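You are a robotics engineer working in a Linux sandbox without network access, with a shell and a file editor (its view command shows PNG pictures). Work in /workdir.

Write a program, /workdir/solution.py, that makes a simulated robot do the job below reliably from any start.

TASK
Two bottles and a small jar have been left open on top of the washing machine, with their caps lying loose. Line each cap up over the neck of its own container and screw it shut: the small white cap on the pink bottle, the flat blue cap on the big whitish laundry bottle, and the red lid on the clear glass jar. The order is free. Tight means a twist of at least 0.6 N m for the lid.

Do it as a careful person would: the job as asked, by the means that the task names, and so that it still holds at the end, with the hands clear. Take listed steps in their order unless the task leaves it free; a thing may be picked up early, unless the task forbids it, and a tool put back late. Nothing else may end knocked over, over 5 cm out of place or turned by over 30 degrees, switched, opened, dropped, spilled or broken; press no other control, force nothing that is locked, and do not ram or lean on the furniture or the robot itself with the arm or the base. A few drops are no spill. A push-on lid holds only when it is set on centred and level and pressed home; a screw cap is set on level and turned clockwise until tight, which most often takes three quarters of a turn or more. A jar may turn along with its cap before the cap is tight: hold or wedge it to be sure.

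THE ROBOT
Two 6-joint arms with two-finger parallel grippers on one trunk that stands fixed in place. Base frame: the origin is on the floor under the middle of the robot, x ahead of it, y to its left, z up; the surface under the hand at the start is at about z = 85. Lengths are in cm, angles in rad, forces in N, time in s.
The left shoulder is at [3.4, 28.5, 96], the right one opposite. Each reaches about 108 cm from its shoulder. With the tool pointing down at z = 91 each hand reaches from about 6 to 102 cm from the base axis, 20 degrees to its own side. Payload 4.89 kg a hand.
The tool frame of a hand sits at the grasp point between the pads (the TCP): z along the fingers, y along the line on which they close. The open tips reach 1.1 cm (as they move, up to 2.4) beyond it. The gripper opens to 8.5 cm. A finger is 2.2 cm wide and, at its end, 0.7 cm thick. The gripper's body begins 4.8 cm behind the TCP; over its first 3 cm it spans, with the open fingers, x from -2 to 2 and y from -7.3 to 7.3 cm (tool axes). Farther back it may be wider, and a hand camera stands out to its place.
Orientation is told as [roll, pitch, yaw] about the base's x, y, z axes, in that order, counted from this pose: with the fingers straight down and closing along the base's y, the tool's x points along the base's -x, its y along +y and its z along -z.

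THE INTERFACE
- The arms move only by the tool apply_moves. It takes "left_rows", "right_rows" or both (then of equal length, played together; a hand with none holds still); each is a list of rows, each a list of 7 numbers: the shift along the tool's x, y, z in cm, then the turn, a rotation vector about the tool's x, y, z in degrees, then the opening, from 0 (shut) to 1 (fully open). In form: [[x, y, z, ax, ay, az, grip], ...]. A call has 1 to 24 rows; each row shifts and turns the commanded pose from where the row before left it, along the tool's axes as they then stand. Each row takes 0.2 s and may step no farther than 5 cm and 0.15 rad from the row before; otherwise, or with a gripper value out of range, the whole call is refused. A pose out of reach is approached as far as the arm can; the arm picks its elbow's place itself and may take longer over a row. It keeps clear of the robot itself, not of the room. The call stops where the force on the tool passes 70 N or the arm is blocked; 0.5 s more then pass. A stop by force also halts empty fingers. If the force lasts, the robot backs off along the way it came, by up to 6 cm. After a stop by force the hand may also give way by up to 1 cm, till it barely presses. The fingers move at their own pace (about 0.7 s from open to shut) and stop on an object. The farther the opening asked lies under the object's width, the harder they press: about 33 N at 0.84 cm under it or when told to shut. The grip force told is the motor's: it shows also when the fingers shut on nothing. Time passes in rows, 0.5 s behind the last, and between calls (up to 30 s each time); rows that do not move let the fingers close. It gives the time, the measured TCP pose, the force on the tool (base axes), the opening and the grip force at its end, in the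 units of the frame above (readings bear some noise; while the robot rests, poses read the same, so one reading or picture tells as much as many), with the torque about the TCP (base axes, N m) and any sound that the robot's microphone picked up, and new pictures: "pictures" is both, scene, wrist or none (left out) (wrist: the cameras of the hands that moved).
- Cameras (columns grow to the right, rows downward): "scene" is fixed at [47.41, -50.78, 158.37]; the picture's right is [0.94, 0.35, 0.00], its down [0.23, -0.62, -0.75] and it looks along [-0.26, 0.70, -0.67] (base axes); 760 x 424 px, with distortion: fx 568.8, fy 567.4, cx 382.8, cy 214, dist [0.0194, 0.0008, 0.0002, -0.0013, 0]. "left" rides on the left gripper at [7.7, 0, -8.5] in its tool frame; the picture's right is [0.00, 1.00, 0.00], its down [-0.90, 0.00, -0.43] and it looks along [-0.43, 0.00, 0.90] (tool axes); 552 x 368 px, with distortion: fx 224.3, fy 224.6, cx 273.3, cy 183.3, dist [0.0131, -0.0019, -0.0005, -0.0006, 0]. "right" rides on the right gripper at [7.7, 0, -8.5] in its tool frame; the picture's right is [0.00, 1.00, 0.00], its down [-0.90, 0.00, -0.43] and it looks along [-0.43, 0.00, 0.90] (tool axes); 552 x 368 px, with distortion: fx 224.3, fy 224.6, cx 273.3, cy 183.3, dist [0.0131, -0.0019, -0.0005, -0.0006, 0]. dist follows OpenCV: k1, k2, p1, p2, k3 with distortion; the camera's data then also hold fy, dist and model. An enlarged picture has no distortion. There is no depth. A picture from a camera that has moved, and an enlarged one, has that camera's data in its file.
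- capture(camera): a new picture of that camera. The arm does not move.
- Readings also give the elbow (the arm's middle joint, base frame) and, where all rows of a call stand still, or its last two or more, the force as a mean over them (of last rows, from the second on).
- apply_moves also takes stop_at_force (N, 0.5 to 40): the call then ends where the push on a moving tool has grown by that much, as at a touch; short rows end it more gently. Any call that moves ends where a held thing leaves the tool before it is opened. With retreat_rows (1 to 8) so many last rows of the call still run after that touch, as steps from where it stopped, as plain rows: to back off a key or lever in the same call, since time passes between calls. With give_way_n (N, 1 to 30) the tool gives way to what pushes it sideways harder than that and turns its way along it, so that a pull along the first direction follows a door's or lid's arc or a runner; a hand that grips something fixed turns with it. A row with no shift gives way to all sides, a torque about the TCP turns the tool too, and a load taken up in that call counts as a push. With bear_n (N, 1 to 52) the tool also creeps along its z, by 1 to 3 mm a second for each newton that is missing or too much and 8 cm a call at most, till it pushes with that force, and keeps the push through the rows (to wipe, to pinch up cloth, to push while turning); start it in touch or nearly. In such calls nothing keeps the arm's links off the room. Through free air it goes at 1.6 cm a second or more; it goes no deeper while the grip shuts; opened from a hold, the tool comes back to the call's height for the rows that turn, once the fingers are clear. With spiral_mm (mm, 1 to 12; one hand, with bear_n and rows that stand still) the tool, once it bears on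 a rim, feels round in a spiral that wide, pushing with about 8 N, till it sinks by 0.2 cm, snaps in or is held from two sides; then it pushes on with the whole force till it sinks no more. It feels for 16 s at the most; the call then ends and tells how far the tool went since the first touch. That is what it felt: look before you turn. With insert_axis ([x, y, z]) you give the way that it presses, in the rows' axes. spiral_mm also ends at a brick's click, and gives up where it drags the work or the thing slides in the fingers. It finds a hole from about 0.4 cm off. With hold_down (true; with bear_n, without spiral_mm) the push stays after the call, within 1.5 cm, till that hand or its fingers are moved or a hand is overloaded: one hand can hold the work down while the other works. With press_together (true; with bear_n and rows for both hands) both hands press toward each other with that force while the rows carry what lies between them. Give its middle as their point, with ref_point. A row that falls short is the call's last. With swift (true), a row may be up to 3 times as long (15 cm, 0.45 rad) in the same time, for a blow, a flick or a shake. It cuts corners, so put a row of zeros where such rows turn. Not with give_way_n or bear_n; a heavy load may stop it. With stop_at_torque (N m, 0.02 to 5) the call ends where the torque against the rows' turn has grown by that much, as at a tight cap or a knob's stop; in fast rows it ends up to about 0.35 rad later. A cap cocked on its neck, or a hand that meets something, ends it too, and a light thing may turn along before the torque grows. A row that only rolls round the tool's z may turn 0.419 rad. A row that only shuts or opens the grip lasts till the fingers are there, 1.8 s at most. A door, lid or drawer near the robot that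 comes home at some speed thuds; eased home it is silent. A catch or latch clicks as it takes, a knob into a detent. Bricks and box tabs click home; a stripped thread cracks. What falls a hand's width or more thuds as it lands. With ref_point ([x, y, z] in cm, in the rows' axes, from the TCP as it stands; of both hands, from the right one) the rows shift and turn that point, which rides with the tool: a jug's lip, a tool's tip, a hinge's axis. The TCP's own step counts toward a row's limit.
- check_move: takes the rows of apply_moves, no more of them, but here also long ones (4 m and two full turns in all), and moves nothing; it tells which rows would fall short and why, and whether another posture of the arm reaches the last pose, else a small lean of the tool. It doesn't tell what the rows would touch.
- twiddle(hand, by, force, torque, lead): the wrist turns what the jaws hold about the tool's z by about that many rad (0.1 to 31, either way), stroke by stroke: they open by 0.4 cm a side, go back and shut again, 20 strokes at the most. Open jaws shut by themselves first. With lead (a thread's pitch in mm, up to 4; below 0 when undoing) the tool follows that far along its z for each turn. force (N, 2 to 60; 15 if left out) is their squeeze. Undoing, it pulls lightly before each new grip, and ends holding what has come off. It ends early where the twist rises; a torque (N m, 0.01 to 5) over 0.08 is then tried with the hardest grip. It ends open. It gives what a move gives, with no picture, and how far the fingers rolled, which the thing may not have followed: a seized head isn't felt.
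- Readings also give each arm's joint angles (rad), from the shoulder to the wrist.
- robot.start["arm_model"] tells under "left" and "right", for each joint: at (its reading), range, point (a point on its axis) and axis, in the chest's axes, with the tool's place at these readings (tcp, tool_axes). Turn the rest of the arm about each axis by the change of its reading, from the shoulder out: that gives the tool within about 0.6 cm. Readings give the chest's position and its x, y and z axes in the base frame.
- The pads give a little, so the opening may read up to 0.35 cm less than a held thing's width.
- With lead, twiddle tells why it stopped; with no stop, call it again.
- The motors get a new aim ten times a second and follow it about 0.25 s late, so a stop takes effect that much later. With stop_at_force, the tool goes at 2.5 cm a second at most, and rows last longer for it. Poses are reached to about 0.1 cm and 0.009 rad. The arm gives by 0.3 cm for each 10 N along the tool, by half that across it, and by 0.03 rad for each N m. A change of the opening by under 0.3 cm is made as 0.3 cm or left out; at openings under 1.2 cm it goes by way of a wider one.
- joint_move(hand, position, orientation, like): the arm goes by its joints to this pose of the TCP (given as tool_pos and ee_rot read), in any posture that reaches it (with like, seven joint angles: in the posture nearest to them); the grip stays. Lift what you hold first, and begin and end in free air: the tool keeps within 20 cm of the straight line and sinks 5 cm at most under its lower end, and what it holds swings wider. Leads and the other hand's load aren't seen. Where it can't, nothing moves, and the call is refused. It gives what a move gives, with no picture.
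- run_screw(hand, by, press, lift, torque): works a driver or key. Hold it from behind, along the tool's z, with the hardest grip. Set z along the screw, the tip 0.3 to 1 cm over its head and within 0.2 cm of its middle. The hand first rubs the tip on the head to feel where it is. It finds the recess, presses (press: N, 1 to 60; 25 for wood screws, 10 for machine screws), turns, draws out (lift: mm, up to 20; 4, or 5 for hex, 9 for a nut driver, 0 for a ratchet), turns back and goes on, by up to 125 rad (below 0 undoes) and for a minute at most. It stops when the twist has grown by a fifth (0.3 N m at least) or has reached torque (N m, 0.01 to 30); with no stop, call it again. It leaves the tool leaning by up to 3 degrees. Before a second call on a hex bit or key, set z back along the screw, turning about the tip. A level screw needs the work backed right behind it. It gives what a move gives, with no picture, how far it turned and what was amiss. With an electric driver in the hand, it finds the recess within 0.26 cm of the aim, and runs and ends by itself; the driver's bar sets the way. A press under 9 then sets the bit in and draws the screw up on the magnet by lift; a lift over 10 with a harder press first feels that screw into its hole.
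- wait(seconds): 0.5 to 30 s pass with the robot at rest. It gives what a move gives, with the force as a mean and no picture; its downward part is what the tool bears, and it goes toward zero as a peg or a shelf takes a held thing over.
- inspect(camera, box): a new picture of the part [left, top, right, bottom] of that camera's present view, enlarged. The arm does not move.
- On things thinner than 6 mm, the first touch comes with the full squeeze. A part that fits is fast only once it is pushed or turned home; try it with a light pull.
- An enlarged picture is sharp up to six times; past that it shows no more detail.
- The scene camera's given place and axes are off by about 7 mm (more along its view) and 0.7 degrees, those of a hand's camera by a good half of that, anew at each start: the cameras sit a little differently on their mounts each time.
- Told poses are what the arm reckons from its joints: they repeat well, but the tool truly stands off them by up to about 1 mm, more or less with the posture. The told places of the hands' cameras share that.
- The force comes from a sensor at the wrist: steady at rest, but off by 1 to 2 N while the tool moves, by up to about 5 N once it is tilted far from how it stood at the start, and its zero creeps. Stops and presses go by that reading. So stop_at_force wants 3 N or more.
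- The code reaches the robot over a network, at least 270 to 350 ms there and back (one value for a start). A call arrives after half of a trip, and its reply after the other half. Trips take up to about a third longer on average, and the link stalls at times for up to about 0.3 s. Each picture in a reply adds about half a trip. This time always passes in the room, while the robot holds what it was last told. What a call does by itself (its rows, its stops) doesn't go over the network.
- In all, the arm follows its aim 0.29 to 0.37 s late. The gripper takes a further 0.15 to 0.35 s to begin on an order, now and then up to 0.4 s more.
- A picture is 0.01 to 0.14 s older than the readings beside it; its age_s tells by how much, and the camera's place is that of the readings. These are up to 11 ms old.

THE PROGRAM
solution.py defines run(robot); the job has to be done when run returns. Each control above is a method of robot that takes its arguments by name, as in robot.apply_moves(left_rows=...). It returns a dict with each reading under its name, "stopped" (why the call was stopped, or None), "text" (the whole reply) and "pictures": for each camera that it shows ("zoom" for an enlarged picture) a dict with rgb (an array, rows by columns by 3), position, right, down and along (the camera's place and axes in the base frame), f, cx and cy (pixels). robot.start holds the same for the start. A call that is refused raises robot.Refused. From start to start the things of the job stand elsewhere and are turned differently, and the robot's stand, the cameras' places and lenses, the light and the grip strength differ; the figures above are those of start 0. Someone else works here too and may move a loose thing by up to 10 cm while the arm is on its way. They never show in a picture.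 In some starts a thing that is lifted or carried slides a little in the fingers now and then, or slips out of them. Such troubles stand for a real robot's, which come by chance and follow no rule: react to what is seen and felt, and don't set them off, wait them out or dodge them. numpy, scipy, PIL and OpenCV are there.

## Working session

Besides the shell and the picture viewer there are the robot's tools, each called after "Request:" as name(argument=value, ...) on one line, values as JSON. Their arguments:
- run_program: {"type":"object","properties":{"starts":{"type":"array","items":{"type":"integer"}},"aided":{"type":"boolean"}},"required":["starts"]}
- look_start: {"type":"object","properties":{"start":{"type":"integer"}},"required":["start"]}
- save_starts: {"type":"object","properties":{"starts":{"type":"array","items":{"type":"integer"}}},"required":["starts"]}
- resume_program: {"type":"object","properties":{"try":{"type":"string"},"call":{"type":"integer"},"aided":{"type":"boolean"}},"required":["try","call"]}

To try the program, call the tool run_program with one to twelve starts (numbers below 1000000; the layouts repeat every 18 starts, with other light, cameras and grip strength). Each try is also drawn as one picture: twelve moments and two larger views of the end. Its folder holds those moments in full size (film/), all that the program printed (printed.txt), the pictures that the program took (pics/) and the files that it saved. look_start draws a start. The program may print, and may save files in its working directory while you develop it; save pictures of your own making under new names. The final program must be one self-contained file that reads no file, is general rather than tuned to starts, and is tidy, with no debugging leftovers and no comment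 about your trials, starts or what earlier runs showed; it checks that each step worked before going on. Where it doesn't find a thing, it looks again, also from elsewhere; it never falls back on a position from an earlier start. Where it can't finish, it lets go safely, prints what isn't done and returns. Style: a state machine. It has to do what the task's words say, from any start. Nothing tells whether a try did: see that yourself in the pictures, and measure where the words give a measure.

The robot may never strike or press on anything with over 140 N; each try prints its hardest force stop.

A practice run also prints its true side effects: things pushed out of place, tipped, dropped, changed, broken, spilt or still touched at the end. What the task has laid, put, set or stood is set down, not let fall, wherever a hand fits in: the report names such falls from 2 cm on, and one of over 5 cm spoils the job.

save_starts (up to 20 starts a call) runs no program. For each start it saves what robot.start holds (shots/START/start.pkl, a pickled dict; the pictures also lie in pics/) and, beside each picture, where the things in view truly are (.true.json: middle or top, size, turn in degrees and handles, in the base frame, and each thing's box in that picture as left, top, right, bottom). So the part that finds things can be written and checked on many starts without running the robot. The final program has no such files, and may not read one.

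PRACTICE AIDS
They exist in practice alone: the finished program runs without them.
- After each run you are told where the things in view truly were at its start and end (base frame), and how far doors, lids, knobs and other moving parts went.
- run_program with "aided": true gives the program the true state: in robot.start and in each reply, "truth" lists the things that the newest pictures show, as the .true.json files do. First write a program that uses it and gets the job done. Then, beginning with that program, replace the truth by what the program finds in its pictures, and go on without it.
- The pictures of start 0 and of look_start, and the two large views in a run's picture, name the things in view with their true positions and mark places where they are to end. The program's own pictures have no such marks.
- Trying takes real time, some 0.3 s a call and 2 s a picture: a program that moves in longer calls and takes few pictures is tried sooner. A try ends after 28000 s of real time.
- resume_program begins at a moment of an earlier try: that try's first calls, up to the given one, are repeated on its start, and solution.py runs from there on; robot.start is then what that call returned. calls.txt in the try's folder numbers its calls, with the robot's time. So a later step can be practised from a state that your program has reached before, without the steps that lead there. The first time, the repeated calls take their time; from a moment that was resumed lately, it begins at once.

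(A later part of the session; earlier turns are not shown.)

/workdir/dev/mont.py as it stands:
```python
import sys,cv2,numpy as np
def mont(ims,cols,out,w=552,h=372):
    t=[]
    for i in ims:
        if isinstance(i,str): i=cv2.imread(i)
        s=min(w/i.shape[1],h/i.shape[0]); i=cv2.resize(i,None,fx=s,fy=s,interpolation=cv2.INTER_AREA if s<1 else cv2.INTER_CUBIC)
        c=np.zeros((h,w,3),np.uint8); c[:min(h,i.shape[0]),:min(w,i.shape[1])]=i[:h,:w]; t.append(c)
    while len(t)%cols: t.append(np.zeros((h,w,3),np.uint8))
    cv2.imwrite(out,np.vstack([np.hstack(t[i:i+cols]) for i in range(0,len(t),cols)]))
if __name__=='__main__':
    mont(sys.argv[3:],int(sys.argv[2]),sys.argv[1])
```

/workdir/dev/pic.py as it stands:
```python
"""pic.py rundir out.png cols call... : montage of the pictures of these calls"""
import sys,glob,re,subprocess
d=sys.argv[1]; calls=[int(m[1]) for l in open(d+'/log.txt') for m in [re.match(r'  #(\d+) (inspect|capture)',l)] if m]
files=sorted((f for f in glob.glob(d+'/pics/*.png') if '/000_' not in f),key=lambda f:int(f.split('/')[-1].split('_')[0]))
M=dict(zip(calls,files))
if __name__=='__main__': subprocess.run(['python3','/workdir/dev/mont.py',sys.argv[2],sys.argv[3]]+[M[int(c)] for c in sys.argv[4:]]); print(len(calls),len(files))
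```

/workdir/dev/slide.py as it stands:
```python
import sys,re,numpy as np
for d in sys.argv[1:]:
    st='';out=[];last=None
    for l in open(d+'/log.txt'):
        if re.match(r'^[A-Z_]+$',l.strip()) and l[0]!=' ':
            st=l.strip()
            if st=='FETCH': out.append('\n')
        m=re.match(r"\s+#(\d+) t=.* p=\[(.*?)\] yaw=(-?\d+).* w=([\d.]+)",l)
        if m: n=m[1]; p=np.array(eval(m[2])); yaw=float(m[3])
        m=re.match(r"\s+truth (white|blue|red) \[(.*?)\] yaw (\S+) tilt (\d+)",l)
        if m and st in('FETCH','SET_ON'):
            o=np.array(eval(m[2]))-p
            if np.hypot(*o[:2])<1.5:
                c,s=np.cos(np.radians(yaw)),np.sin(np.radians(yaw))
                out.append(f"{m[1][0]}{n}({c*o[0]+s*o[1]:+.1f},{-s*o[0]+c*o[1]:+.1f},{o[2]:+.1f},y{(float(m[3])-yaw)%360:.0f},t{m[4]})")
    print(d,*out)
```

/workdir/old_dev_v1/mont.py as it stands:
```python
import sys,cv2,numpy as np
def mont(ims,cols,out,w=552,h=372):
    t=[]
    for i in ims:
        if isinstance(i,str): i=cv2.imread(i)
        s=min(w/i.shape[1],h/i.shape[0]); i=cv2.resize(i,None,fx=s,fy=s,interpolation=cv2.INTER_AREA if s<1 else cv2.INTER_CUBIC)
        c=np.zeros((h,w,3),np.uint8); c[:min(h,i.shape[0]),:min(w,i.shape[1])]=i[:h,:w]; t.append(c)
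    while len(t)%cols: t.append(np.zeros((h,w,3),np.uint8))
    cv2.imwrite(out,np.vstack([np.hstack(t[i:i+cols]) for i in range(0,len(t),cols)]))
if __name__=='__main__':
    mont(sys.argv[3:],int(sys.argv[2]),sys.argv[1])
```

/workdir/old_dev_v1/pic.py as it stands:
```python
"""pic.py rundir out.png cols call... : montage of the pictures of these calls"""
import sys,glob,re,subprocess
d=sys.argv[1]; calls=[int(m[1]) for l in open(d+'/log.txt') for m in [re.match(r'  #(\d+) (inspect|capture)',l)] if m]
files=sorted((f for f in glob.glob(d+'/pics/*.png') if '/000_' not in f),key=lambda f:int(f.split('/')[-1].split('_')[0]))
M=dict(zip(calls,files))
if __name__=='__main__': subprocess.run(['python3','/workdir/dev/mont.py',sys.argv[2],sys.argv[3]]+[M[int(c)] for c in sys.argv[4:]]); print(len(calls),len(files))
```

```bash
cd /workdir; n=$(grep -n "^HOLD" runs/017_start14/log.txt | head -1 | cut -d: -f1); sed -n "$((n-3)),$((n+75))p" runs/017_start14/log.txt | cut -c1-250
```

```text
   {'laund': [59.44, -3.63], 'pink ': [54.41, 31.5], 'jar': [55.71, 20.76], 'blue ': [47.72, 22.95], 'white': [47.69, 7.91], 'red l': [46.65, -5.13], 'dosin': [70.19, -3.15]} [ 26. -13.] {'left': [0.16, -0.19, 0.79, 0.23, 0.52, 0.21], 'right': [0.33,
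CHOOSE
  t=64 #63 cap laund r az-8 dip30 [59.4 -3.6]->[53.3  1.5] [135, -195] cpu=2
HOLD
  #64 t=69.9 r n=13  p=[52.52, -6.91, 106.32] yaw=5 F=[-0.9, 0.4, -1.2] T=[-0.04, -0.15, -0.01] w=8.51
  #65 t=71.7 r n=3  p=[52.7, -2.68, 100.12] yaw=-8 F=[-1.4, 0.1, -1.2] T=[0.03, -0.17, 0.0] w=8.51
  #66 t=75.1 l n=11  p=[55.47, 6.3, 121.52] yaw=6 F=[-0.6, -0.9, -0.2] T=[0.15, -0.05, 0.03] w=8.51
  #67 t=77.1 l n=5  p=[56.55, -5.35, 113.64] yaw=30 F=[-1.2, -0.9, -0.1] T=[0.14, -0.09, 0.03] w=8.51
  #68 inspect {'camera': 'left', 'box': [209, 82, 329, 202]}
     find r=1.81 h=19.80 guess=[59.44 -3.63] -> [59.49 -3.59] cover=1.00 scale=0.997 ok
  #69 t=82.3 r n=17 {'stop_at_force': 12} p=[59.53, -3.57, 96.1] yaw=-8 F=[-1.9, 0.6, -1.0] T=[-0.03, -0.2, -0.05] w=8.51
  #70 t=84.6 r n=1  p=[59.51, -3.57, 96.14] yaw=-7 F=[-2.7, 0.3, -1.6] T=[0.02, -0.24, -0.05] w=8.0
CARRY
  #71 t=86.7 l n=5  p=[53.81, 1.88, 124.96] yaw=-4 F=[0.0, -1.1, 0.2] T=[0.2, 0.02, 0.07] w=8.51
  #72 t=89.7 l n=10  p=[40.05, 25.98, 128.15] yaw=-60 F=[-0.1, -1.1, 0.2] T=[0.16, -0.02, 0.02] w=8.51
  #73 t=91.4 r n=3  p=[59.58, -3.58, 96.47] yaw=-8 F=[-1.9, 0.4, -5.1] T=[0.01, -0.24, -0.05] w=8.0
     truth laun [59.6, -3.5, 95.2] yaw 149.0 tilt 1
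  #74 t=94.2 r n=9  p=[53.3, 1.45, 96.55] yaw=-7 F=[-1.4, 0.4, -4.8] T=[0.02, -0.18, -0.02] w=8.0
     truth laun [53.3, 1.5, 95.3] yaw 149.0 tilt 0
  #75 t=95.9 r n=3  p=[53.27, 1.47, 96.21] yaw=-7 F=[-1.5, 0.6, -4.9] T=[-0.02, -0.2, -0.04] w=8.0
     truth laun [53.3, 1.5, 94.9] yaw 149.0 tilt 1
  #76 t=97.5 r n=1  p=[53.28, 1.47, 96.21] yaw=-8 F=[-1.2, 0.6, -1.3] T=[-0.03, -0.19, -0.05] w=8.51
  #77 t=100.0 r n=1  p=[53.25, 1.47, 96.25] yaw=-8 F=[-2.1, 0.6, 0.9] T=[0.05, -0.32, -0.1] w=8.0
FETCH
  #78 t=101.7 l n=1  p=[40.05, 25.98, 128.14] yaw=-60 F=[-0.1, -0.6, -0.2] T=[0.08, -0.02, 0.01] w=6.43
  #79 t=105.2 l n=12  p=[47.91, 23.53, 96.48] yaw=-8 F=[-0.4, -0.8, 0.2] T=[0.12, -0.06, 0.02] w=6.43
  #80 t=106.8 l n=3  p=[47.69, 22.95, 90.47] yaw=-0 F=[0.5, 0.2, 0.5] T=[-0.03, 0.07, 0.01] w=6.43
  #81 inspect {'camera': 'left', 'box': [194, 141, 342, 288]}
     find r=2.15 h=1.50 guess=[47.72 22.95] -> [47.88 22.84] cover=0.97 scale=1.025 ok
     hollow False
  #82 t=108.7 l n=1  p=[47.93, 22.86, 90.51] yaw=-0 F=[0.1, -0.1, 0.3] T=[0.01, 0.02, 0.0] w=6.43
  #83 t=111.1 l n=7 {'stop_at_force': 8} p=[47.84, 22.84, 87.44] yaw=-0 F=[0.2, -0.3, 0.4] T=[0.06, 0.04, 0.02] w=6.43
  #84 t=113.6 l n=1  p=[47.82, 22.86, 87.36] yaw=-0 F=[0.2, -0.2, 0.6] T=[0.04, 0.04, 0.02] w=4.35
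  #85 t=115.3 l n=3  p=[47.87, 22.87, 90.48] yaw=-0 F=[-0.4, -0.1, -0.2] T=[0.02, -0.06, -0.01] w=4.35
     truth blue [47.9, 22.9, 89.0] yaw -90.0 tilt 1
SET_ON
  #86 t=116.7 l n=1  p=[48.15, 23.2, 92.58] yaw=0 F=[0.1, -0.2, -0.2] T=[0.03, 0.02, 0.0] w=4.35
     truth blue [48.2, 23.2, 91.1] yaw -89.0 tilt 0
  #87 t=119.4 l n=8  p=[47.41, 13.45, 112.12] yaw=-37 F=[-0.5, 0.0, -0.5] T=[0.0, -0.06, -0.01] w=4.29
     truth blue [47.4, 13.5, 110.7] yaw -116.0 tilt 2
  #88 t=122.5 l n=10  p=[51.18, -1.16, 110.17] yaw=-109 F=[-0.4, 0.1, 0.0] T=[0.01, -0.05, 0.0] w=4.29
     truth blue [51.2, -1.1, 109.3] yaw 172.0 tilt 1
  #89 t=123.9 l n=2  p=[51.58, -1.59, 109.36] yaw=-120 F=[0.0, -0.2, -0.2] T=[0.02, 0.02, -0.01] w=4.29
     truth blue [51.6, -1.5, 108.5] yaw 162.0 tilt 0
  #90 inspect {'camera': 'left', 'box': [160, 78, 374, 292]}
     find r=2.15 h=23.50 guess=[51.58 -1.59] -> [50.68 -2.11] cover=0.56 scale=1.033 ok
     find r=1.81 h=19.80 guess=[53.29  1.43] -> [52.93  1.52] cover=0.88 scale=1.013 ok
  #91 t=126.3 l n=3  p=[53.82, 2.02, 109.15] yaw=-120 F=[0.5, -0.2, -0.4] T=[0.03, 0.06, 0.0] w=4.29
     truth blue [53.9, 2.1, 108.3] yaw 162.0 tilt 1
  #92 t=127.7 l n=2  p=[53.82, 2.02, 107.88] yaw=-120 F=[0.1, -0.3, 0.5] T=[0.06, 0.02, 0.01] w=4.29
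     truth blue [53.9, 2.1, 107.0] yaw 162.0 tilt 1
  #93 t=129.8 l n=8 {'stop_at_force': 4} p=[53.79, 1.99, 106.96] yaw=-120 F=[0.2, -0.3, 0.5] T=[0.04, 0.04, 0.01] w=4.29 STOP stopped in row 6 (left hand): the force on the tool changed by as much
     truth blue [53.8, 2.1, 106.1] yaw 162.0 tilt 1
  #94 t=147.4 l n=3 {'bear_n': 10, 'spiral_mm': 6} p=[53.42, 2.29, 106.45] yaw=-124 F=[2.0, -1.9, 6.8] T=[0.0, 0.03, 0.02] w=4.29 ['the left tool went since the first touch: [-0.4, 0.29, -0.49]']
     truth blue [53.5, 2.3, 105.6] yaw 157.0 tilt 1
RUN_DOWN
  #95 t=149.4 l n=1  p=[53.43, 2.29, 106.45] yaw=-124 F=[0.1, -0.7, 0.0] T=[0.11, 0.02, 0.0] w=5.7 ['heard: thud']
     truth blue [81.6, 19.8, 87.2] yaw 66.0 tilt 109
  #96 t=155.3 l n=24  p=[53.03, 1.78, 106.65] yaw=54 F=[-0.3, -0.1, 0.1] T=[0.03, -0.02, 0.01] w=5.7 ['heard: thud, thud']
  #97 t=158.5 l n=11  p=[52.87, 1.6, 106.66] yaw=135 F=[0.3, -0.2, 0.1] T=[0.03, 0.05, 0.0] w=5.7
  #98 t=159.7 l n=1  p=[52.96, 1.51, 106.29] yaw=135 F=[0.1, -0.3, -0.1] T=[0.04, 0.03, 0.02] w=5.7
  #99 t=161.8 l n=1  p=[53.02, 1.58, 106.39] yaw=135 F=[1.8, 1.5, 1.3] T=[0.12, -0.01, -0.21] w=3.49
  !! Trouble('the left hand closed to 3.49 cm, not on the blue cap')
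RECOVER
  #100 t=163.4 l n=1  p=[52.95, 1.49, 106.25] yaw=135 F=[0.2, -0.4, 0.1] T=[0.06, 0.03, 0.01] w=5.7
  #101 t=165.0 l n=3  p=[52.9, 1.48, 109.36] yaw=135 F=[0.0, 0.2, 0.3] T=[-0.03, 0.0, -0.01] w=5.7
  #102 t=169.5 l n=17  p=[50.59, 10.92, 119.02] yaw=9 F=[0.6, -0.4, -0.2] T=[0.06, 0.07, 0.0] w=5.7
  #103 t=172.6 l n=10  p=[39.97, 25.94, 127.99] yaw=-60 F=[-0.1, 0.0, 0.0] T=[0.02, -0.01, 0.01] w=5.7
  #104 t=174.4 l n=1  p=[39.98, 25.93, 127.99] yaw=-60 F=[0.1, -0.1, 0.3] T=[0.03, 0.0, 0.0] w=8.51
  #105 t=176.0 r n=1  p=[53.24, 1.47, 96.26] yaw=-8 F=[-1.5, 0.5, -1.9] T=[-0.01, -0.28, -0.04] w=8.51
  #106 t=178.5 r n=7  p=[46.39, 2.39, 100.08] yaw=-8 F=[-0.9, 0.3, -1.5] T=[0.0, -0.18, -0.05] w=8.51
  #107 t=180.4 r n=4  p=[42.64, 1.42, 100.16] yaw=13 F=[0.0, 0.5, -0.8] T=[-0.01, -0.01, -0.05] w=8.51
  #108 t=184.4 r n=15  p=[36.12, -29.94, 121.91] yaw=35 F=[0.7, 0.6, 0.3] T=[-0.06, 0.12, -0.02] w=8.51
SURVEY
  #109 capture {'camera': 'right'}
  #110 inspect {'camera': 'right', 'box': [423, 39, 500, 116]}
     find r=1.21 h=14.80 guess=[ 23.   -11.75] -> [ 23.66 -11.44] cover=0.37 scale=1.017 NO
  #111 inspect {'camera': 'right', 'box': [321, 153, 383, 215]}
     find r=1.21 h=14.80 guess=[42.25 -8.25] -> [41.   -6.39] cover=0.96 scale=0.870 NO
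```

View /workdir/runs/017_start14/film.png

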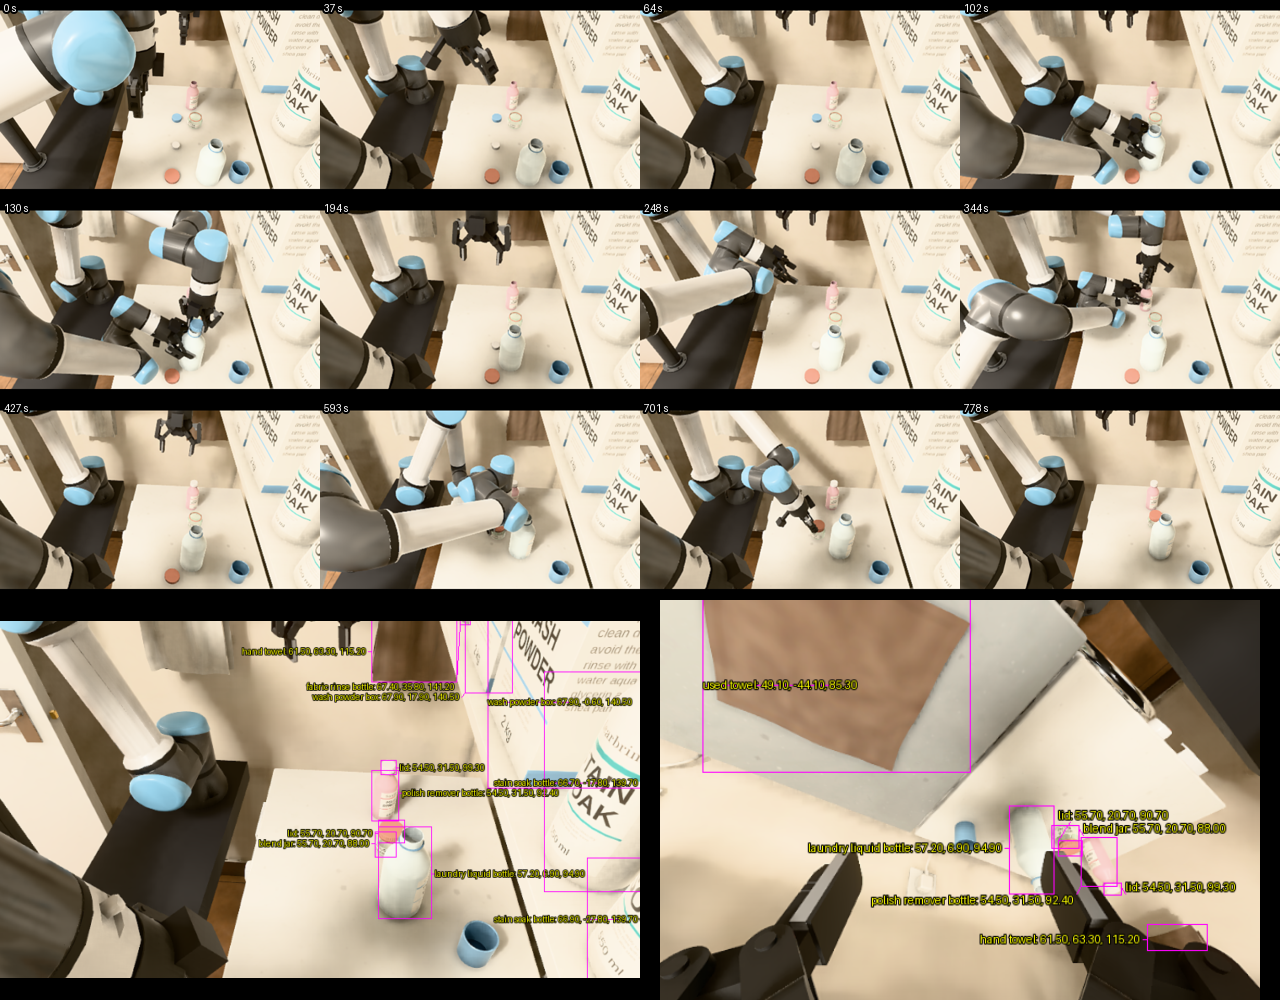

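```bash
cd /workdir; python3 dev/pic.py runs/017_start14 v/m.png 2 81 90; python3 dev/slide.py runs/017_start{14,11,13,16,9,6,7} | cut -c1-330; python3 dev/stat.py SET_ON runs/017_start* | cut -c1-220; grep -h "spiral" runs/01[5-7]*/log.txt | sed 's/.*w=//' | cut -c1-200
```

```text
200 200
runs/017_start14 
 b85(+0.0,+0.0,-1.5,y270,t1) b86(+0.1,+0.0,-1.5,y271,t0) b87(-0.0,+0.0,-1.4,y281,t2) b88(-0.1,-0.0,-0.9,y281,t1) b89(-0.1,-0.0,-0.9,y282,t0) b91(-0.1,+0.0,-0.9,y282,t1) b92(-0.1,+0.0,-0.9,y282,t1) b93(-0.1,-0.0,-0.9,y282,t1) b94(-0.1,+0.1,-0.9,y281,t1) 
 w166(-0.1,+0.0,-1.8,y352,t0) w167(-0.1,-0.0,-1.8,y352,t0) w168(-0.2,-0.0,-1.8,y353,t3) w169(-0.2,-0.0,-1.9,y353,t0) w171(-0.1,+0.0,-1.8,y353,t0) w172(-0.1,+0.0,-1.8,y353,t0) w173(-0.1,+0.1,-1.8,y353,t0) w174(-0.2,+0.1,-1.9,y353,t0) 
 r304(+0.1,-0.0,-1.7,y158,t0) r305(+0.1,+0.1,-1.7,y157,t1) r307(+0.0,+0.0,-1.7,y158,t1) r308(+0.1,+0.1,-1.7,y157,t0) r309(+0.1,+0.0,-1.7,y157,t0)
runs/017_start11 
 b81(-0.7,+0.0,-1.7,y279,t0) b82(-0.6,-0.0,-1.7,y279,t0) b83(-0.7,+0.0,-1.7,y281,t1) b84(-0.7,-0.0,-1.6,y281,t0) 
 b126(-0.6,+0.0,-1.7,y296,t0) b127(-0.6,+0.1,-1.7,y296,t0) b128(-0.4,-0.4,-1.7,y295,t16) b129(-0.6,+0.0,-1.3,y297,t1) b130(-0.5,-0.0,-1.3,y297,t1) b132(-0.6,+0.0,-1.3,y298,t0) b133(-0.5,+0.0,-1.3,y297,t0) b134(-0.5,+0.0,-1.3,y297,t0) b155(+0.3,+0.1,-2.1,y258,t2) b156(+0.2,+0.0,-1.8,y258,t0) b158(+0.2,+0.0,-1.8,y259,t0) b159(+0.2
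 w238(-0.0,-0.0,-1.9,y225,t0) w239(+0.0,+0.0,-1.8,y225,t2) w240(-0.1,-0.0,-1.9,y225,t0) w242(-0.1,-0.0,-1.8,y225,t0) w243(-0.1,-0.0,-1.8,y225,t0) w245(-0.0,+0.0,-1.8,y225,t0) w261(-0.0,-0.1,-1.9,y30,t1) w262(+0.1,+0.0,-1.9,y30,t1) w262(+0.1,+0.0,-1.7,y27,t1) 
 w307(+0.0,-0.0,-1.8,y19,t1) w308(+0.2,+0.0,-1.8,y19,t5) w309(+0.2,-0.0,-1.8,y19,t5) w310(+0.1,-0.0,-1.8,y19,t3) w311(-0.0,+0.1,-1.8,y19,t0) w313(+0.0,+0.0,-1.7,y19,t0) w314(+0.0,+0.1,-1.8,y19,t0) w315(+0.1,+0.0,-1.7,y19,t0) 
 r428(-0.0,-0.0,-1.7,y210,t0) r429(-0.0,-0.0,-1.7,y210,t2) r430(+0.1,+0.0,-1.7,y210,t0) r431(+0.1,-0.0,-1.7,y209,t0) r433(+0.0,-0.1,-1.6,y210,t0) r434(-0.0,-0.0,-1.7,y210,t0) r435(-0.0,-0.1,-1.7,y210,t0) r450(-0.0,+0.0,-1.7,y239,t2) r451(+0.1,-0.1,-1.7,y240,t0) r453(+0.1,-0.0,-1.7,y240,t1) r454(+0.0,-0.0,-1.7,y239,t0) r455(+0.1,
runs/017_start13 
 b89(-0.0,-0.0,-1.7,y300,t0) b90(-0.4,+0.1,-1.6,y299,t9) b91(+0.0,+0.1,-1.5,y303,t3) b92(-0.1,-0.0,-1.6,y302,t1) b94(-0.1,-0.0,-1.5,y302,t0) b95(-0.1,+0.0,-1.5,y302,t0) b96(-0.1,-0.0,-1.5,y302,t0) b97(-0.0,+0.0,-1.5,y303,t1) 
 w152(+0.1,-0.0,-1.8,y225,t0) w153(+0.1,+0.3,-1.8,y224,t10) w154(+0.0,+0.2,-1.8,y224,t6) w155(+0.0,+0.0,-1.8,y225,t0) w157(+0.0,+0.0,-1.9,y224,t0) w158(+0.0,+0.0,-1.8,y225,t0) w159(+0.1,-0.0,-1.8,y225,t0) 
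 r211(+0.0,-0.0,-1.7,y232,t0) r212(+0.1,-0.0,-1.7,y232,t1) r213(+0.0,-0.1,-1.6,y232,t1) r214(+0.1,-0.0,-1.6,y232,t0) r216(+0.0,+0.0,-1.7,y232,t0) r217(+0.0,-0.0,-1.1,y232,t1) r218(+0.0,-0.1,-1.1,y232,t1)
runs/017_start16 
 b87(+0.1,-0.0,-1.7,y307,t0) b88(+0.0,-0.1,-1.7,y308,t3) b89(+0.0,-0.0,-1.7,y308,t0) b90(+0.1,-0.0,-1.7,y308,t0) b92(+0.1,-0.0,-1.8,y307,t0) b93(+0.1,+0.0,-1.8,y308,t1) b95(+0.1,-0.0,-1.7,y307,t0) 
 w163(+0.1,+0.0,-1.8,y225,t0) w164(+0.0,+0.1,-1.8,y225,t2) w165(+0.2,+0.0,-1.8,y225,t2) w166(+0.0,+0.0,-1.8,y226,t0) w168(+0.1,+0.1,-1.8,y226,t0) w169(+0.0,+0.0,-1.8,y225,t0) w170(+0.0,+0.1,-1.7,y225,t1) 
 r243(+0.1,-0.0,-1.7,y150,t1) r244(+0.2,-0.2,-1.7,y150,t7) r245(+0.1,+0.0,-1.7,y150,t0) r247(+0.0,+0.1,-1.7,y150,t0) r248(+0.0,+0.1,-1.6,y150,t0) r249(+0.0,+0.0,-1.7,y150,t0) r250(-0.0,-0.0,-1.7,y150,t0)
runs/017_start9 
 b82(-0.2,-0.1,-1.7,y240,t0) b83(-0.3,+0.0,-1.7,y240,t4) b84(-0.3,-0.1,-1.7,y240,t3) b85(-0.3,-0.1,-1.7,y240,t0) b87(-0.2,-0.0,-1.7,y240,t0) b88(-0.3,-0.0,-1.7,y240,t0) b89(-0.2,-0.1,-1.6,y240,t0) b106(+0.2,-0.1,-1.6,y46,t1) b107(+0.2,-0.1,-1.6,y46,t1) b109(+0.2,-0.0,-1.7,y46,t1) b110(+0.2,-0.0,-1.7,y46,t1) b111(+0.2,-0.1,-1.6,y
 r192(-0.1,+0.0,-1.6,y240,t0) r193(-0.1,-0.2,-1.7,y240,t7) r194(-0.1,-0.2,-1.6,y240,t7) r195(-0.1,-0.0,-1.7,y240,t0) r197(-0.2,-0.0,-1.6,y240,t1) r198(-0.1,-0.1,-1.7,y240,t0) r199(-0.2,-0.1,-1.7,y240,t0) r214(-0.1,-0.1,-1.6,y263,t0) r215(-0.1,-0.0,-1.6,y263,t0) r217(-0.1,-0.1,-1.7,y263,t0) r218(-0.2,-0.0,-1.6,y263,t0) r219(-0.1,
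 w345(+0.1,-0.0,-1.9,y270,t0) w346(+0.2,+0.0,-1.8,y270,t2) w347(+0.1,-0.0,-1.8,y270,t0) w349(+0.2,+0.0,-1.9,y270,t0) w350(+0.1,-0.0,-1.8,y270,t0) w351(+0.2,-0.0,-1.8,y270,t0) w368(-0.0,-0.0,-1.9,y75,t2) w369(-0.1,-0.0,-1.9,y75,t0) w371(-0.1,+0.0,-1.9,y75,t0) w372(-0.1,-0.0,-1.9,y75,t0) w373(-0.1,-0.0,-1.8,y75,t0)
runs/017_start6 
 
 
 
 
 
 r622(+0.0,-0.0,-1.7,y192,t1) r623(+0.0,+0.0,-1.7,y193,t0) r625(-0.1,-0.0,-1.5,y185,t0) r626(+0.0,+0.0,-1.6,y185,t0) r627(+0.0,+0.0,-1.6,y185,t0)
runs/017_start7 
 
 b302(-0.2,+0.0,-1.7,y209,t0) b303(-0.1,+0.1,-1.7,y210,t3) b304(-0.1,+0.0,-1.7,y210,t3) b305(-0.2,-0.0,-1.7,y210,t1) b307(-0.2,-0.1,-1.6,y210,t0) b308(-0.2,+0.0,-1.7,y209,t0) b309(-0.2,+0.0,-1.6,y209,t0) 
 w362(-0.1,-0.1,-1.8,y226,t0) w363(+0.0,-0.0,-1.8,y226,t2) w364(-0.0,+0.0,-1.8,y225,t1) w365(-0.1,-0.1,-1.9,y226,t0) w367(-0.1,-0.0,-1.9,y225,t0) w368(-0.1,-0.0,-1.8,y225,t0) w369(-0.1,-0.0,-1.8,y226,t0)
runs/017_start11 
 SET_O #85l220 blue e(+0.65,+0.12) c0.94 s1.002 | #85l220 laun e(+0.14,+0.11) c0.53 s0.985 NO | !! Mishap('the laundry bottle is not where it was') 
 SET_O #131l221 blue e(+0.25,-0.86) c0.88 s1.047 | #131l221 laun e(+0.27,-0.60) c0.88 s0.995 | 
 SET_O #157l219 blue e(+0.08,-0.88) c0.80 s1.044 | #157l219 laun e(+0.23,-0.61) c0.90 s0.998 | 
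 SET_O #241r152 white e(+0.06,+0.00) c0.69 s1.028 | #241r152 pink e(+0.10,+0.05) c1.00 s0.969 | 
 SET_O #263r152 white e(+0.19,+0.08) c0.53 s1.057 NO | !! Mishap('the white cap does not lie level in the fingers') 
 SET_O #312r151 white e(+0.11,-0.10) c0.65 s1.025 | #312r151 pink e(+0.05,-0.05) c0.99 s0.969 | 
 SET_O #432r230 red e(+0.05,-0.12) c0.72 s1.015 | #432r230 jar e(+0.03,-0.03) c1.00 s1.003 | 
 SET_O #452r229 red e(+0.10,-0.11) c0.74 s0.999 | #452r229 jar e(+0.05,-0.04) c0.96 s1.006 |
runs/017_start13 
 SET_O #93l214 blue e(+0.05,-0.22) c0.92 s1.024 | #93l214 laun e(+0.13,-0.06) c0.92 s0.996 | SPIRAL touch: [0.08, -0.22, -0.91]'] 
 SET_O #156r165 white e(-0.03,-0.05) c0.67 s1.021 | #156r165 pink e(+0.01,+0.09) c0.95 s0.999 | 
 SET_O #215r252 red e(-0.09,+0.07) c0.93 s0.982 | #215r252 jar e(-0.02,+0.02) c0.93 s1.005 |
runs/017_start14 
 SET_O #90l214 blue e(-0.92,-0.61) c0.56 s1.033 | #90l214 laun e(-0.37,+0.02) c0.88 s1.013 | SPIRAL touch: [-0.4, 0.29, -0.49]'] 
 SET_O #170l167 white e(-0.20,-0.16) c0.65 s1.035 | #170l167 pink e(-0.24,-0.09) c1.00 s1.041 | SPIRAL touch: [-0.09, 0.05, -0.95]'] 
 SET_O #306r242 red e(-0.02,-0.04) c0.96 s1.018 | #306r242 jar e(-0.03,-0.20) c0.98 s1.013 |
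runs/017_start16 
 SET_O #91l200 blue e(+0.11,+0.09) c0.90 s1.008 | #91l200 laun e(+0.14,+0.08) c0.95 s0.998 | 
 SET_O #167r163 white e(-0.02,+0.02) c0.61 s1.013 | #167r163 pink e(-0.11,+0.17) c0.95 s1.013 | 
 SET_O #246r248 red e(+0.09,-0.05) c0.73 s0.989 | #246r248 jar e(+0.10,+0.08) c0.90 s1.005 | SPIRAL touch: [-0.05, -0.1, -0.62]']
runs/017_start6 
 SET_O #280r207 blue e(+13.72,-6.64) c0.90 s1.037 | #280r207 laun e(-7.68,+2.68) c0.90 s1.004 | SPIRAL touch: [0.08, 0.24, -0.93]'] 
 SET_O #422l157 white e(+13.81,+28.10) c0.61 s1.055 | #422l157 pink e(-0.31,-0.44) c0.97 s0.965 | 
 SET_O #624r246 red e(-0.02,-0.06) c0.88 s0.997 | #624r246 jar e(-0.06,-0.09) c0.94 s1.001 |
runs/017_start7 
 SET_O #306r215 blue e(-0.11,+0.15) c0.73 s1.008 | #306r215 laun e(-0.14,+0.14) c0.90 s1.011 | 
 SET_O #366r168 white e(-0.11,+0.08) c0.63 s1.012 | #366r168 pink e(-0.06,+0.16) c1.00 s0.966 |
runs/017_start9 
 SET_O #86r201 blue e(+0.10,+0.29) c0.89 s1.010 | #86r201 laun e(+0.16,+0.28) c0.86 s1.018 | 
 SET_O #108r201 blue e(+0.13,+0.32) c0.77 s1.025 | #108r201 laun e(+0.19,+0.40) c0.85 s1.021 | 
 SET_O #196r239 red e(+0.02,+0.16) c0.77 s0.997 | #196r239 jar e(-0.15,+0.34) c0.77 s1.005 | 
 SET_O #216r239 red e(+0.06,+0.27) c0.81 s0.996 | #216r239 jar e(-0.07,+0.16) c0.96 s1.008 | 
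 SET_O #348l161 white e(-0.12,+0.09) c0.77 s1.015 | #348l161 pink e(+0.01,+0.22) c0.97 s0.962 | 
 SET_O #370l161 white e(-0.08,+0.18) c0.63 s1.015 | #370l161 pink e(+0.13,+0.27) c0.89 s1.014 |
4.31 STOP stopped in row 3 (right hand): it sank and bears again, or is held fro ['the right tool went since the first touch: [0.01, 0.32, -0.96]']
3.13 STOP stopped in row 3 (left hand): it sank and bears again, or is held from ['the left tool went since the first touch: [0.0, -0.13, -0.94]']
5.36 STOP stopped in row 3 (right hand): it sank and bears again, or is held fro ['the right tool went since the first touch: [-0.1, 0.25, -0.65]']
3.12 STOP stopped in row 3 (right hand): it sank and bears again, or is held fro ['the right tool went since the first touch: [0.01, -0.21, -0.94]']
4.37 STOP stopped in row 3 (left hand): it sank and bears again, or is held from ['the left tool went since the first touch: [0.08, 0.05, -0.92]']
4.32 STOP stopped in row 3 (left hand): it sank and bears again, or is held from ['the left tool went since the first touch: [0.08, -0.22, -0.91]']
4.29 ['the left tool went since the first touch: [-0.4, 0.29, -0.49]']
3.14 STOP stopped in row 3 (left hand): it sank and bears again, or is held from ['the left tool went since the first touch: [-0.09, 0.05, -0.95]']
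5.37 STOP stopped in row 3 (right hand): it sank and bears again, or is held fro ['the right tool went since the first touch: [-0.05, -0.1, -0.62]']
4.36 STOP stopped in row 3 (right hand): it sank and bears again, or is held fro ['the right tool went since the first touch: [0.08, 0.24, -0.93]']
```

View /workdir/v/m.png

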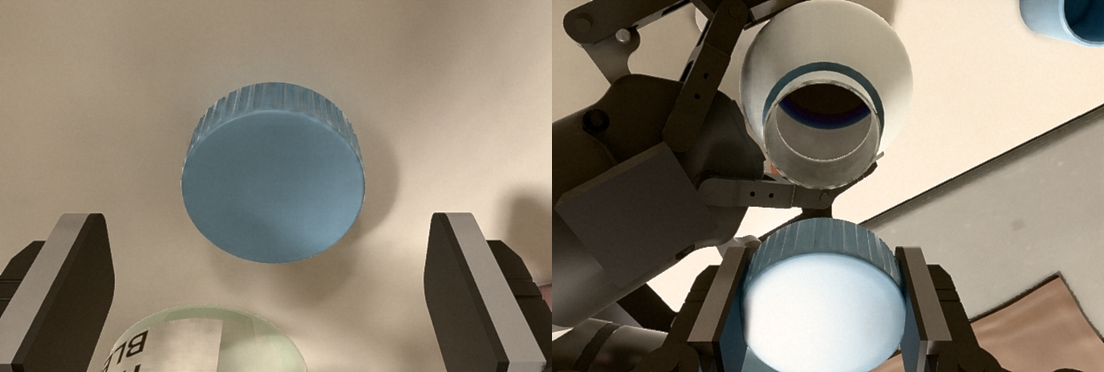

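```bash
cd /workdir; grep -n -B6 -A3 "blocked" runs/017_start7/log.txt | grep -v truth | cut -c1-260 | head -70; grep -n "^[A-Z_]*$\|!!" runs/017_start7/log.txt | awk -F: '{printf "%s:%s ",$1,substr($2,1,40)}'
```

```text
207-  #118 t=152.9 l n=3  p=[36.86, -11.63, 90.31] yaw=-45 F=[-0.3, 0.3, -0.8] T=[-0.04, -0.04, 0.0] w=5.41 ['hardest press of base, trunk or arm so far: 62 N']
209-  #119 t=155.9 l n=10  p=[44.07, 1.3, 115.06] yaw=-1 F=[-2.4, 0.4, -0.9] T=[-0.11, -0.19, 0.35] w=5.41 ['hardest press of base, trunk or arm so far: 62 N']
211-  #120 t=157.5 r n=1  p=[36.0, -30.0, 121.96] yaw=35 F=[-0.2, 0.0, 1.0] T=[-0.08, 0.07, -0.02] w=7.41 ['hardest press of base, trunk or arm so far: 62 N']
212-  #121 t=163.3 r n=24  p=[39.83, -7.52, 113.86] yaw=85 F=[0.1, 2.6, -2.1] T=[0.47, 0.06, 0.09] w=7.41 ['hardest press of base, trunk or arm so far: 62 N']
213:  #122 t=164.9 r n=2  p=[43.07, -5.19, 110.28] yaw=97 F=[0.3, 3.4, -1.5] T=[0.45, 0.05, 0.04] w=7.41 STOP stopped in row 2 (right hand): the arm was blocked (forearm on somethi ['the right forearm leant on something, up to 20 N', 'hardest press of base, tr
214:  !! Trouble('the right hand did not get to its place (stopped in row 2 (right hand): the arm was blocked (forearm on something outside); the commanded pose is now the measured one)')
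215-RECOVER
216-  #123 t=167.5 l n=6  p=[47.75, 7.09, 98.78] yaw=-11 F=[-2.0, 0.5, -0.9] T=[-0.11, -0.25, 0.18] w=5.41 ['hardest press of base, trunk or arm so far: 62 N', 'stops so far: 1']
--
270-  #155 t=213.5 l n=3  p=[37.92, 1.37, 90.56] yaw=-38 F=[-0.6, 0.2, -0.9] T=[-0.04, -0.07, -0.02] w=3.13 ['hardest press of base, trunk or arm so far: 62 N', 'stops so far: 1']
272-  #156 t=216.5 l n=10  p=[44.17, 1.56, 115.17] yaw=-1 F=[-3.0, 1.0, -0.7] T=[-0.16, -0.26, 0.41] w=3.13 ['hardest press of base, trunk or arm so far: 62 N', 'stops so far: 1']
274-  #157 t=218.3 r n=1  p=[35.93, -30.03, 122.01] yaw=35 F=[-1.1, 0.8, 0.5] T=[-0.18, -0.06, -0.09] w=5.2 ['hardest press of base, trunk or arm so far: 62 N', 'stops so far: 1']
275-  #158 t=224.0 r n=24  p=[40.0, -7.67, 113.56] yaw=85 F=[0.0, 3.0, -1.5] T=[0.45, 0.07, 0.09] w=5.2 ['hardest press of base, trunk or arm so far: 62 N', 'stops so far: 1']
276:  #159 t=226.6 r n=2  p=[43.44, -5.26, 111.43] yaw=97 F=[-0.1, 3.6, -2.0] T=[0.53, 0.07, -0.01] w=5.2 STOP stopped in row 2 (right hand): the arm was blocked (forearm on somethi ['the right forearm leant on something, up to 81 N', 'hardest press of base, t
277:  !! Trouble('the right hand did not get to its place (stopped in row 2 (right hand): the arm was blocked (forearm on something outside); the commanded pose is now the measured one)')
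278-RECOVER
279-  #160 t=228.5 l n=3  p=[43.03, 3.41, 108.59] yaw=-9 F=[-2.0, 0.3, -0.3] T=[-0.05, -0.22, 0.24] w=3.13 ['hardest press of base, trunk or arm so far: 80 N', 'stops so far: 2']
--
408-  #236 t=367.0 l n=1  p=[39.94, 25.98, 128.03] yaw=-60 F=[-0.6, 0.2, 0.0] T=[-0.03, -0.07, 0.0] w=6.43 ['hardest press of base, trunk or arm so far: 80 N', 'stops so far: 2']
409-  #237 t=370.1 l n=11  p=[44.51, 5.02, 118.26] yaw=-1 F=[-2.1, 1.3, -0.4] T=[-0.13, -0.16, 0.32] w=6.43 ['hardest press of base, trunk or arm so far: 80 N', 'stops so far: 2']
410-  #238 t=373.1 l n=10 {'stop_at_force': 8} p=[44.23, 1.14, 115.03] yaw=-1 F=[-2.7, 0.9, -0.6] T=[-0.12, -0.21, 0.4] w=6.43 ['hardest press of base, trunk or arm so far: 80 N', 'stops so far: 2']
411-  #239 t=375.6 l n=1  p=[44.14, 1.19, 115.03] yaw=-0 F=[-2.8, 2.3, 0.0] T=[0.04, -0.09, 0.04] w=4.32 ['hardest press of base, trunk or arm so far: 80 N', 'stops so far: 2']
412-  #240 t=377.7 r n=1  p=[43.76, -1.18, 112.85] yaw=99 F=[-0.4, 3.4, -1.4] T=[0.43, 0.12, -0.03] w=6.43 ['hardest press of base, trunk or arm so far: 80 N', 'stops so far: 2']
413:  #241 t=380.6 r n=5  p=[43.12, -4.56, 111.65] yaw=98 F=[0.1, 3.2, -2.0] T=[0.49, 0.06, 0.01] w=6.43 STOP stopped in row 5 (right hand): the arm was blocked; the commanded pose ['the right forearm leant on something, up to 79 N', 'hardest press of base, tr
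414:  !! Trouble('the right hand did not get to its place (stopped in row 5 (right hand): the arm was blocked; the commanded pose is now the measured one)')
415-RECOVER
416-  #242 t=382.0 l n=2  p=[43.83, 2.74, 111.57] yaw=-1 F=[-2.3, 1.0, -0.6] T=[-0.14, -0.22, 0.31] w=4.32 ['hardest press of base, trunk or arm so far: 80 N', 'stops so far: 3']
2:SURVEY 128:CHOOSE 129:TURN_OVER 168:SURVEY 196:CHOOSE 197:TURN_OVER 214:  !! Trouble('the right hand did not get 215:RECOVER 231:SURVEY 259:CHOOSE 260:TURN_OVER 277:  !! Trouble('the right hand did not get 278:RECOVER 293:SURVEY 321:CHOOSE 323:HOLD 334:CARRY 345:FETCH 352:  !! Mishap('the blue cap lies upside do 353:RECOVER 362:SURVEY 390:CHOOSE 391:TURN_OVER 414:  !! Trouble('the right hand did not get 415:RECOVER 434:SURVEY 462:CHOOSE 464:HOLD 465:  !! Trouble('there is no free way for t 466:RECOVER 467:SURVEY 499:CHOOSE 501:HOLD 511:CARRY 512:FETCH 524:SET_ON 540:RUN_DOWN 548:RUN_DOWN 555:TIGHTEN 561:LET_GO 572:SURVEY 598:CHOOSE 600:HOLD 610:CARRY 611:FETCH 623:SET_ON 639:RUN_DOWN 647:RUN_DOWN 655:TIGHTEN 663:LET_GO 677:SURVEY 701:CHOOSE 703:HOLD 715:CARRY 723:LET_GO 728:SURVEY 750:CHOOSE 752:HOLD 765:CARRY 777:LET_GO 782:SURVEY 804:CHOOSE 805:CHOOSE 807:HOLD 820:CARRY 832:LET_GO 837:SURVEY 870:CHOOSE 872:HOLD 887:CARRY 899:LET_GO 904:SURVEY 926:CHOOSE 928:HOLD 942:CARRY 954:LET_GO 959:SURVEY 981:CHOOSE 983:HOLD 998:CARRY 1010:LET_GO 1016:SURVEY 1038:CHOOSE 1040:HOLD 1054:CARRY 1066:LET_GO 1071:SURVEY 1093:CHOOSE 1095:HOLD 1110:CARRY 1122:LET_GO 1127:SURVEY 1149:CHOOSE 1151:HOLD 1163:  !! Mishap('the pink bottle is not wher 1164:RECOVER 1170:SURVEY 1192:CHOOSE 1194:HOLD 1211:CARRY 1223:LET_GO 1228:SURVEY 1250:CHOOSE 1252:HOLD 1262:CARRY 1270:LET_GO 1275:SURVEY 1299:CHOOSE 1301:HOLD 1311:CARRY 1324:LET_GO 1329:SURVEY 1351:CHOOSE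 
```

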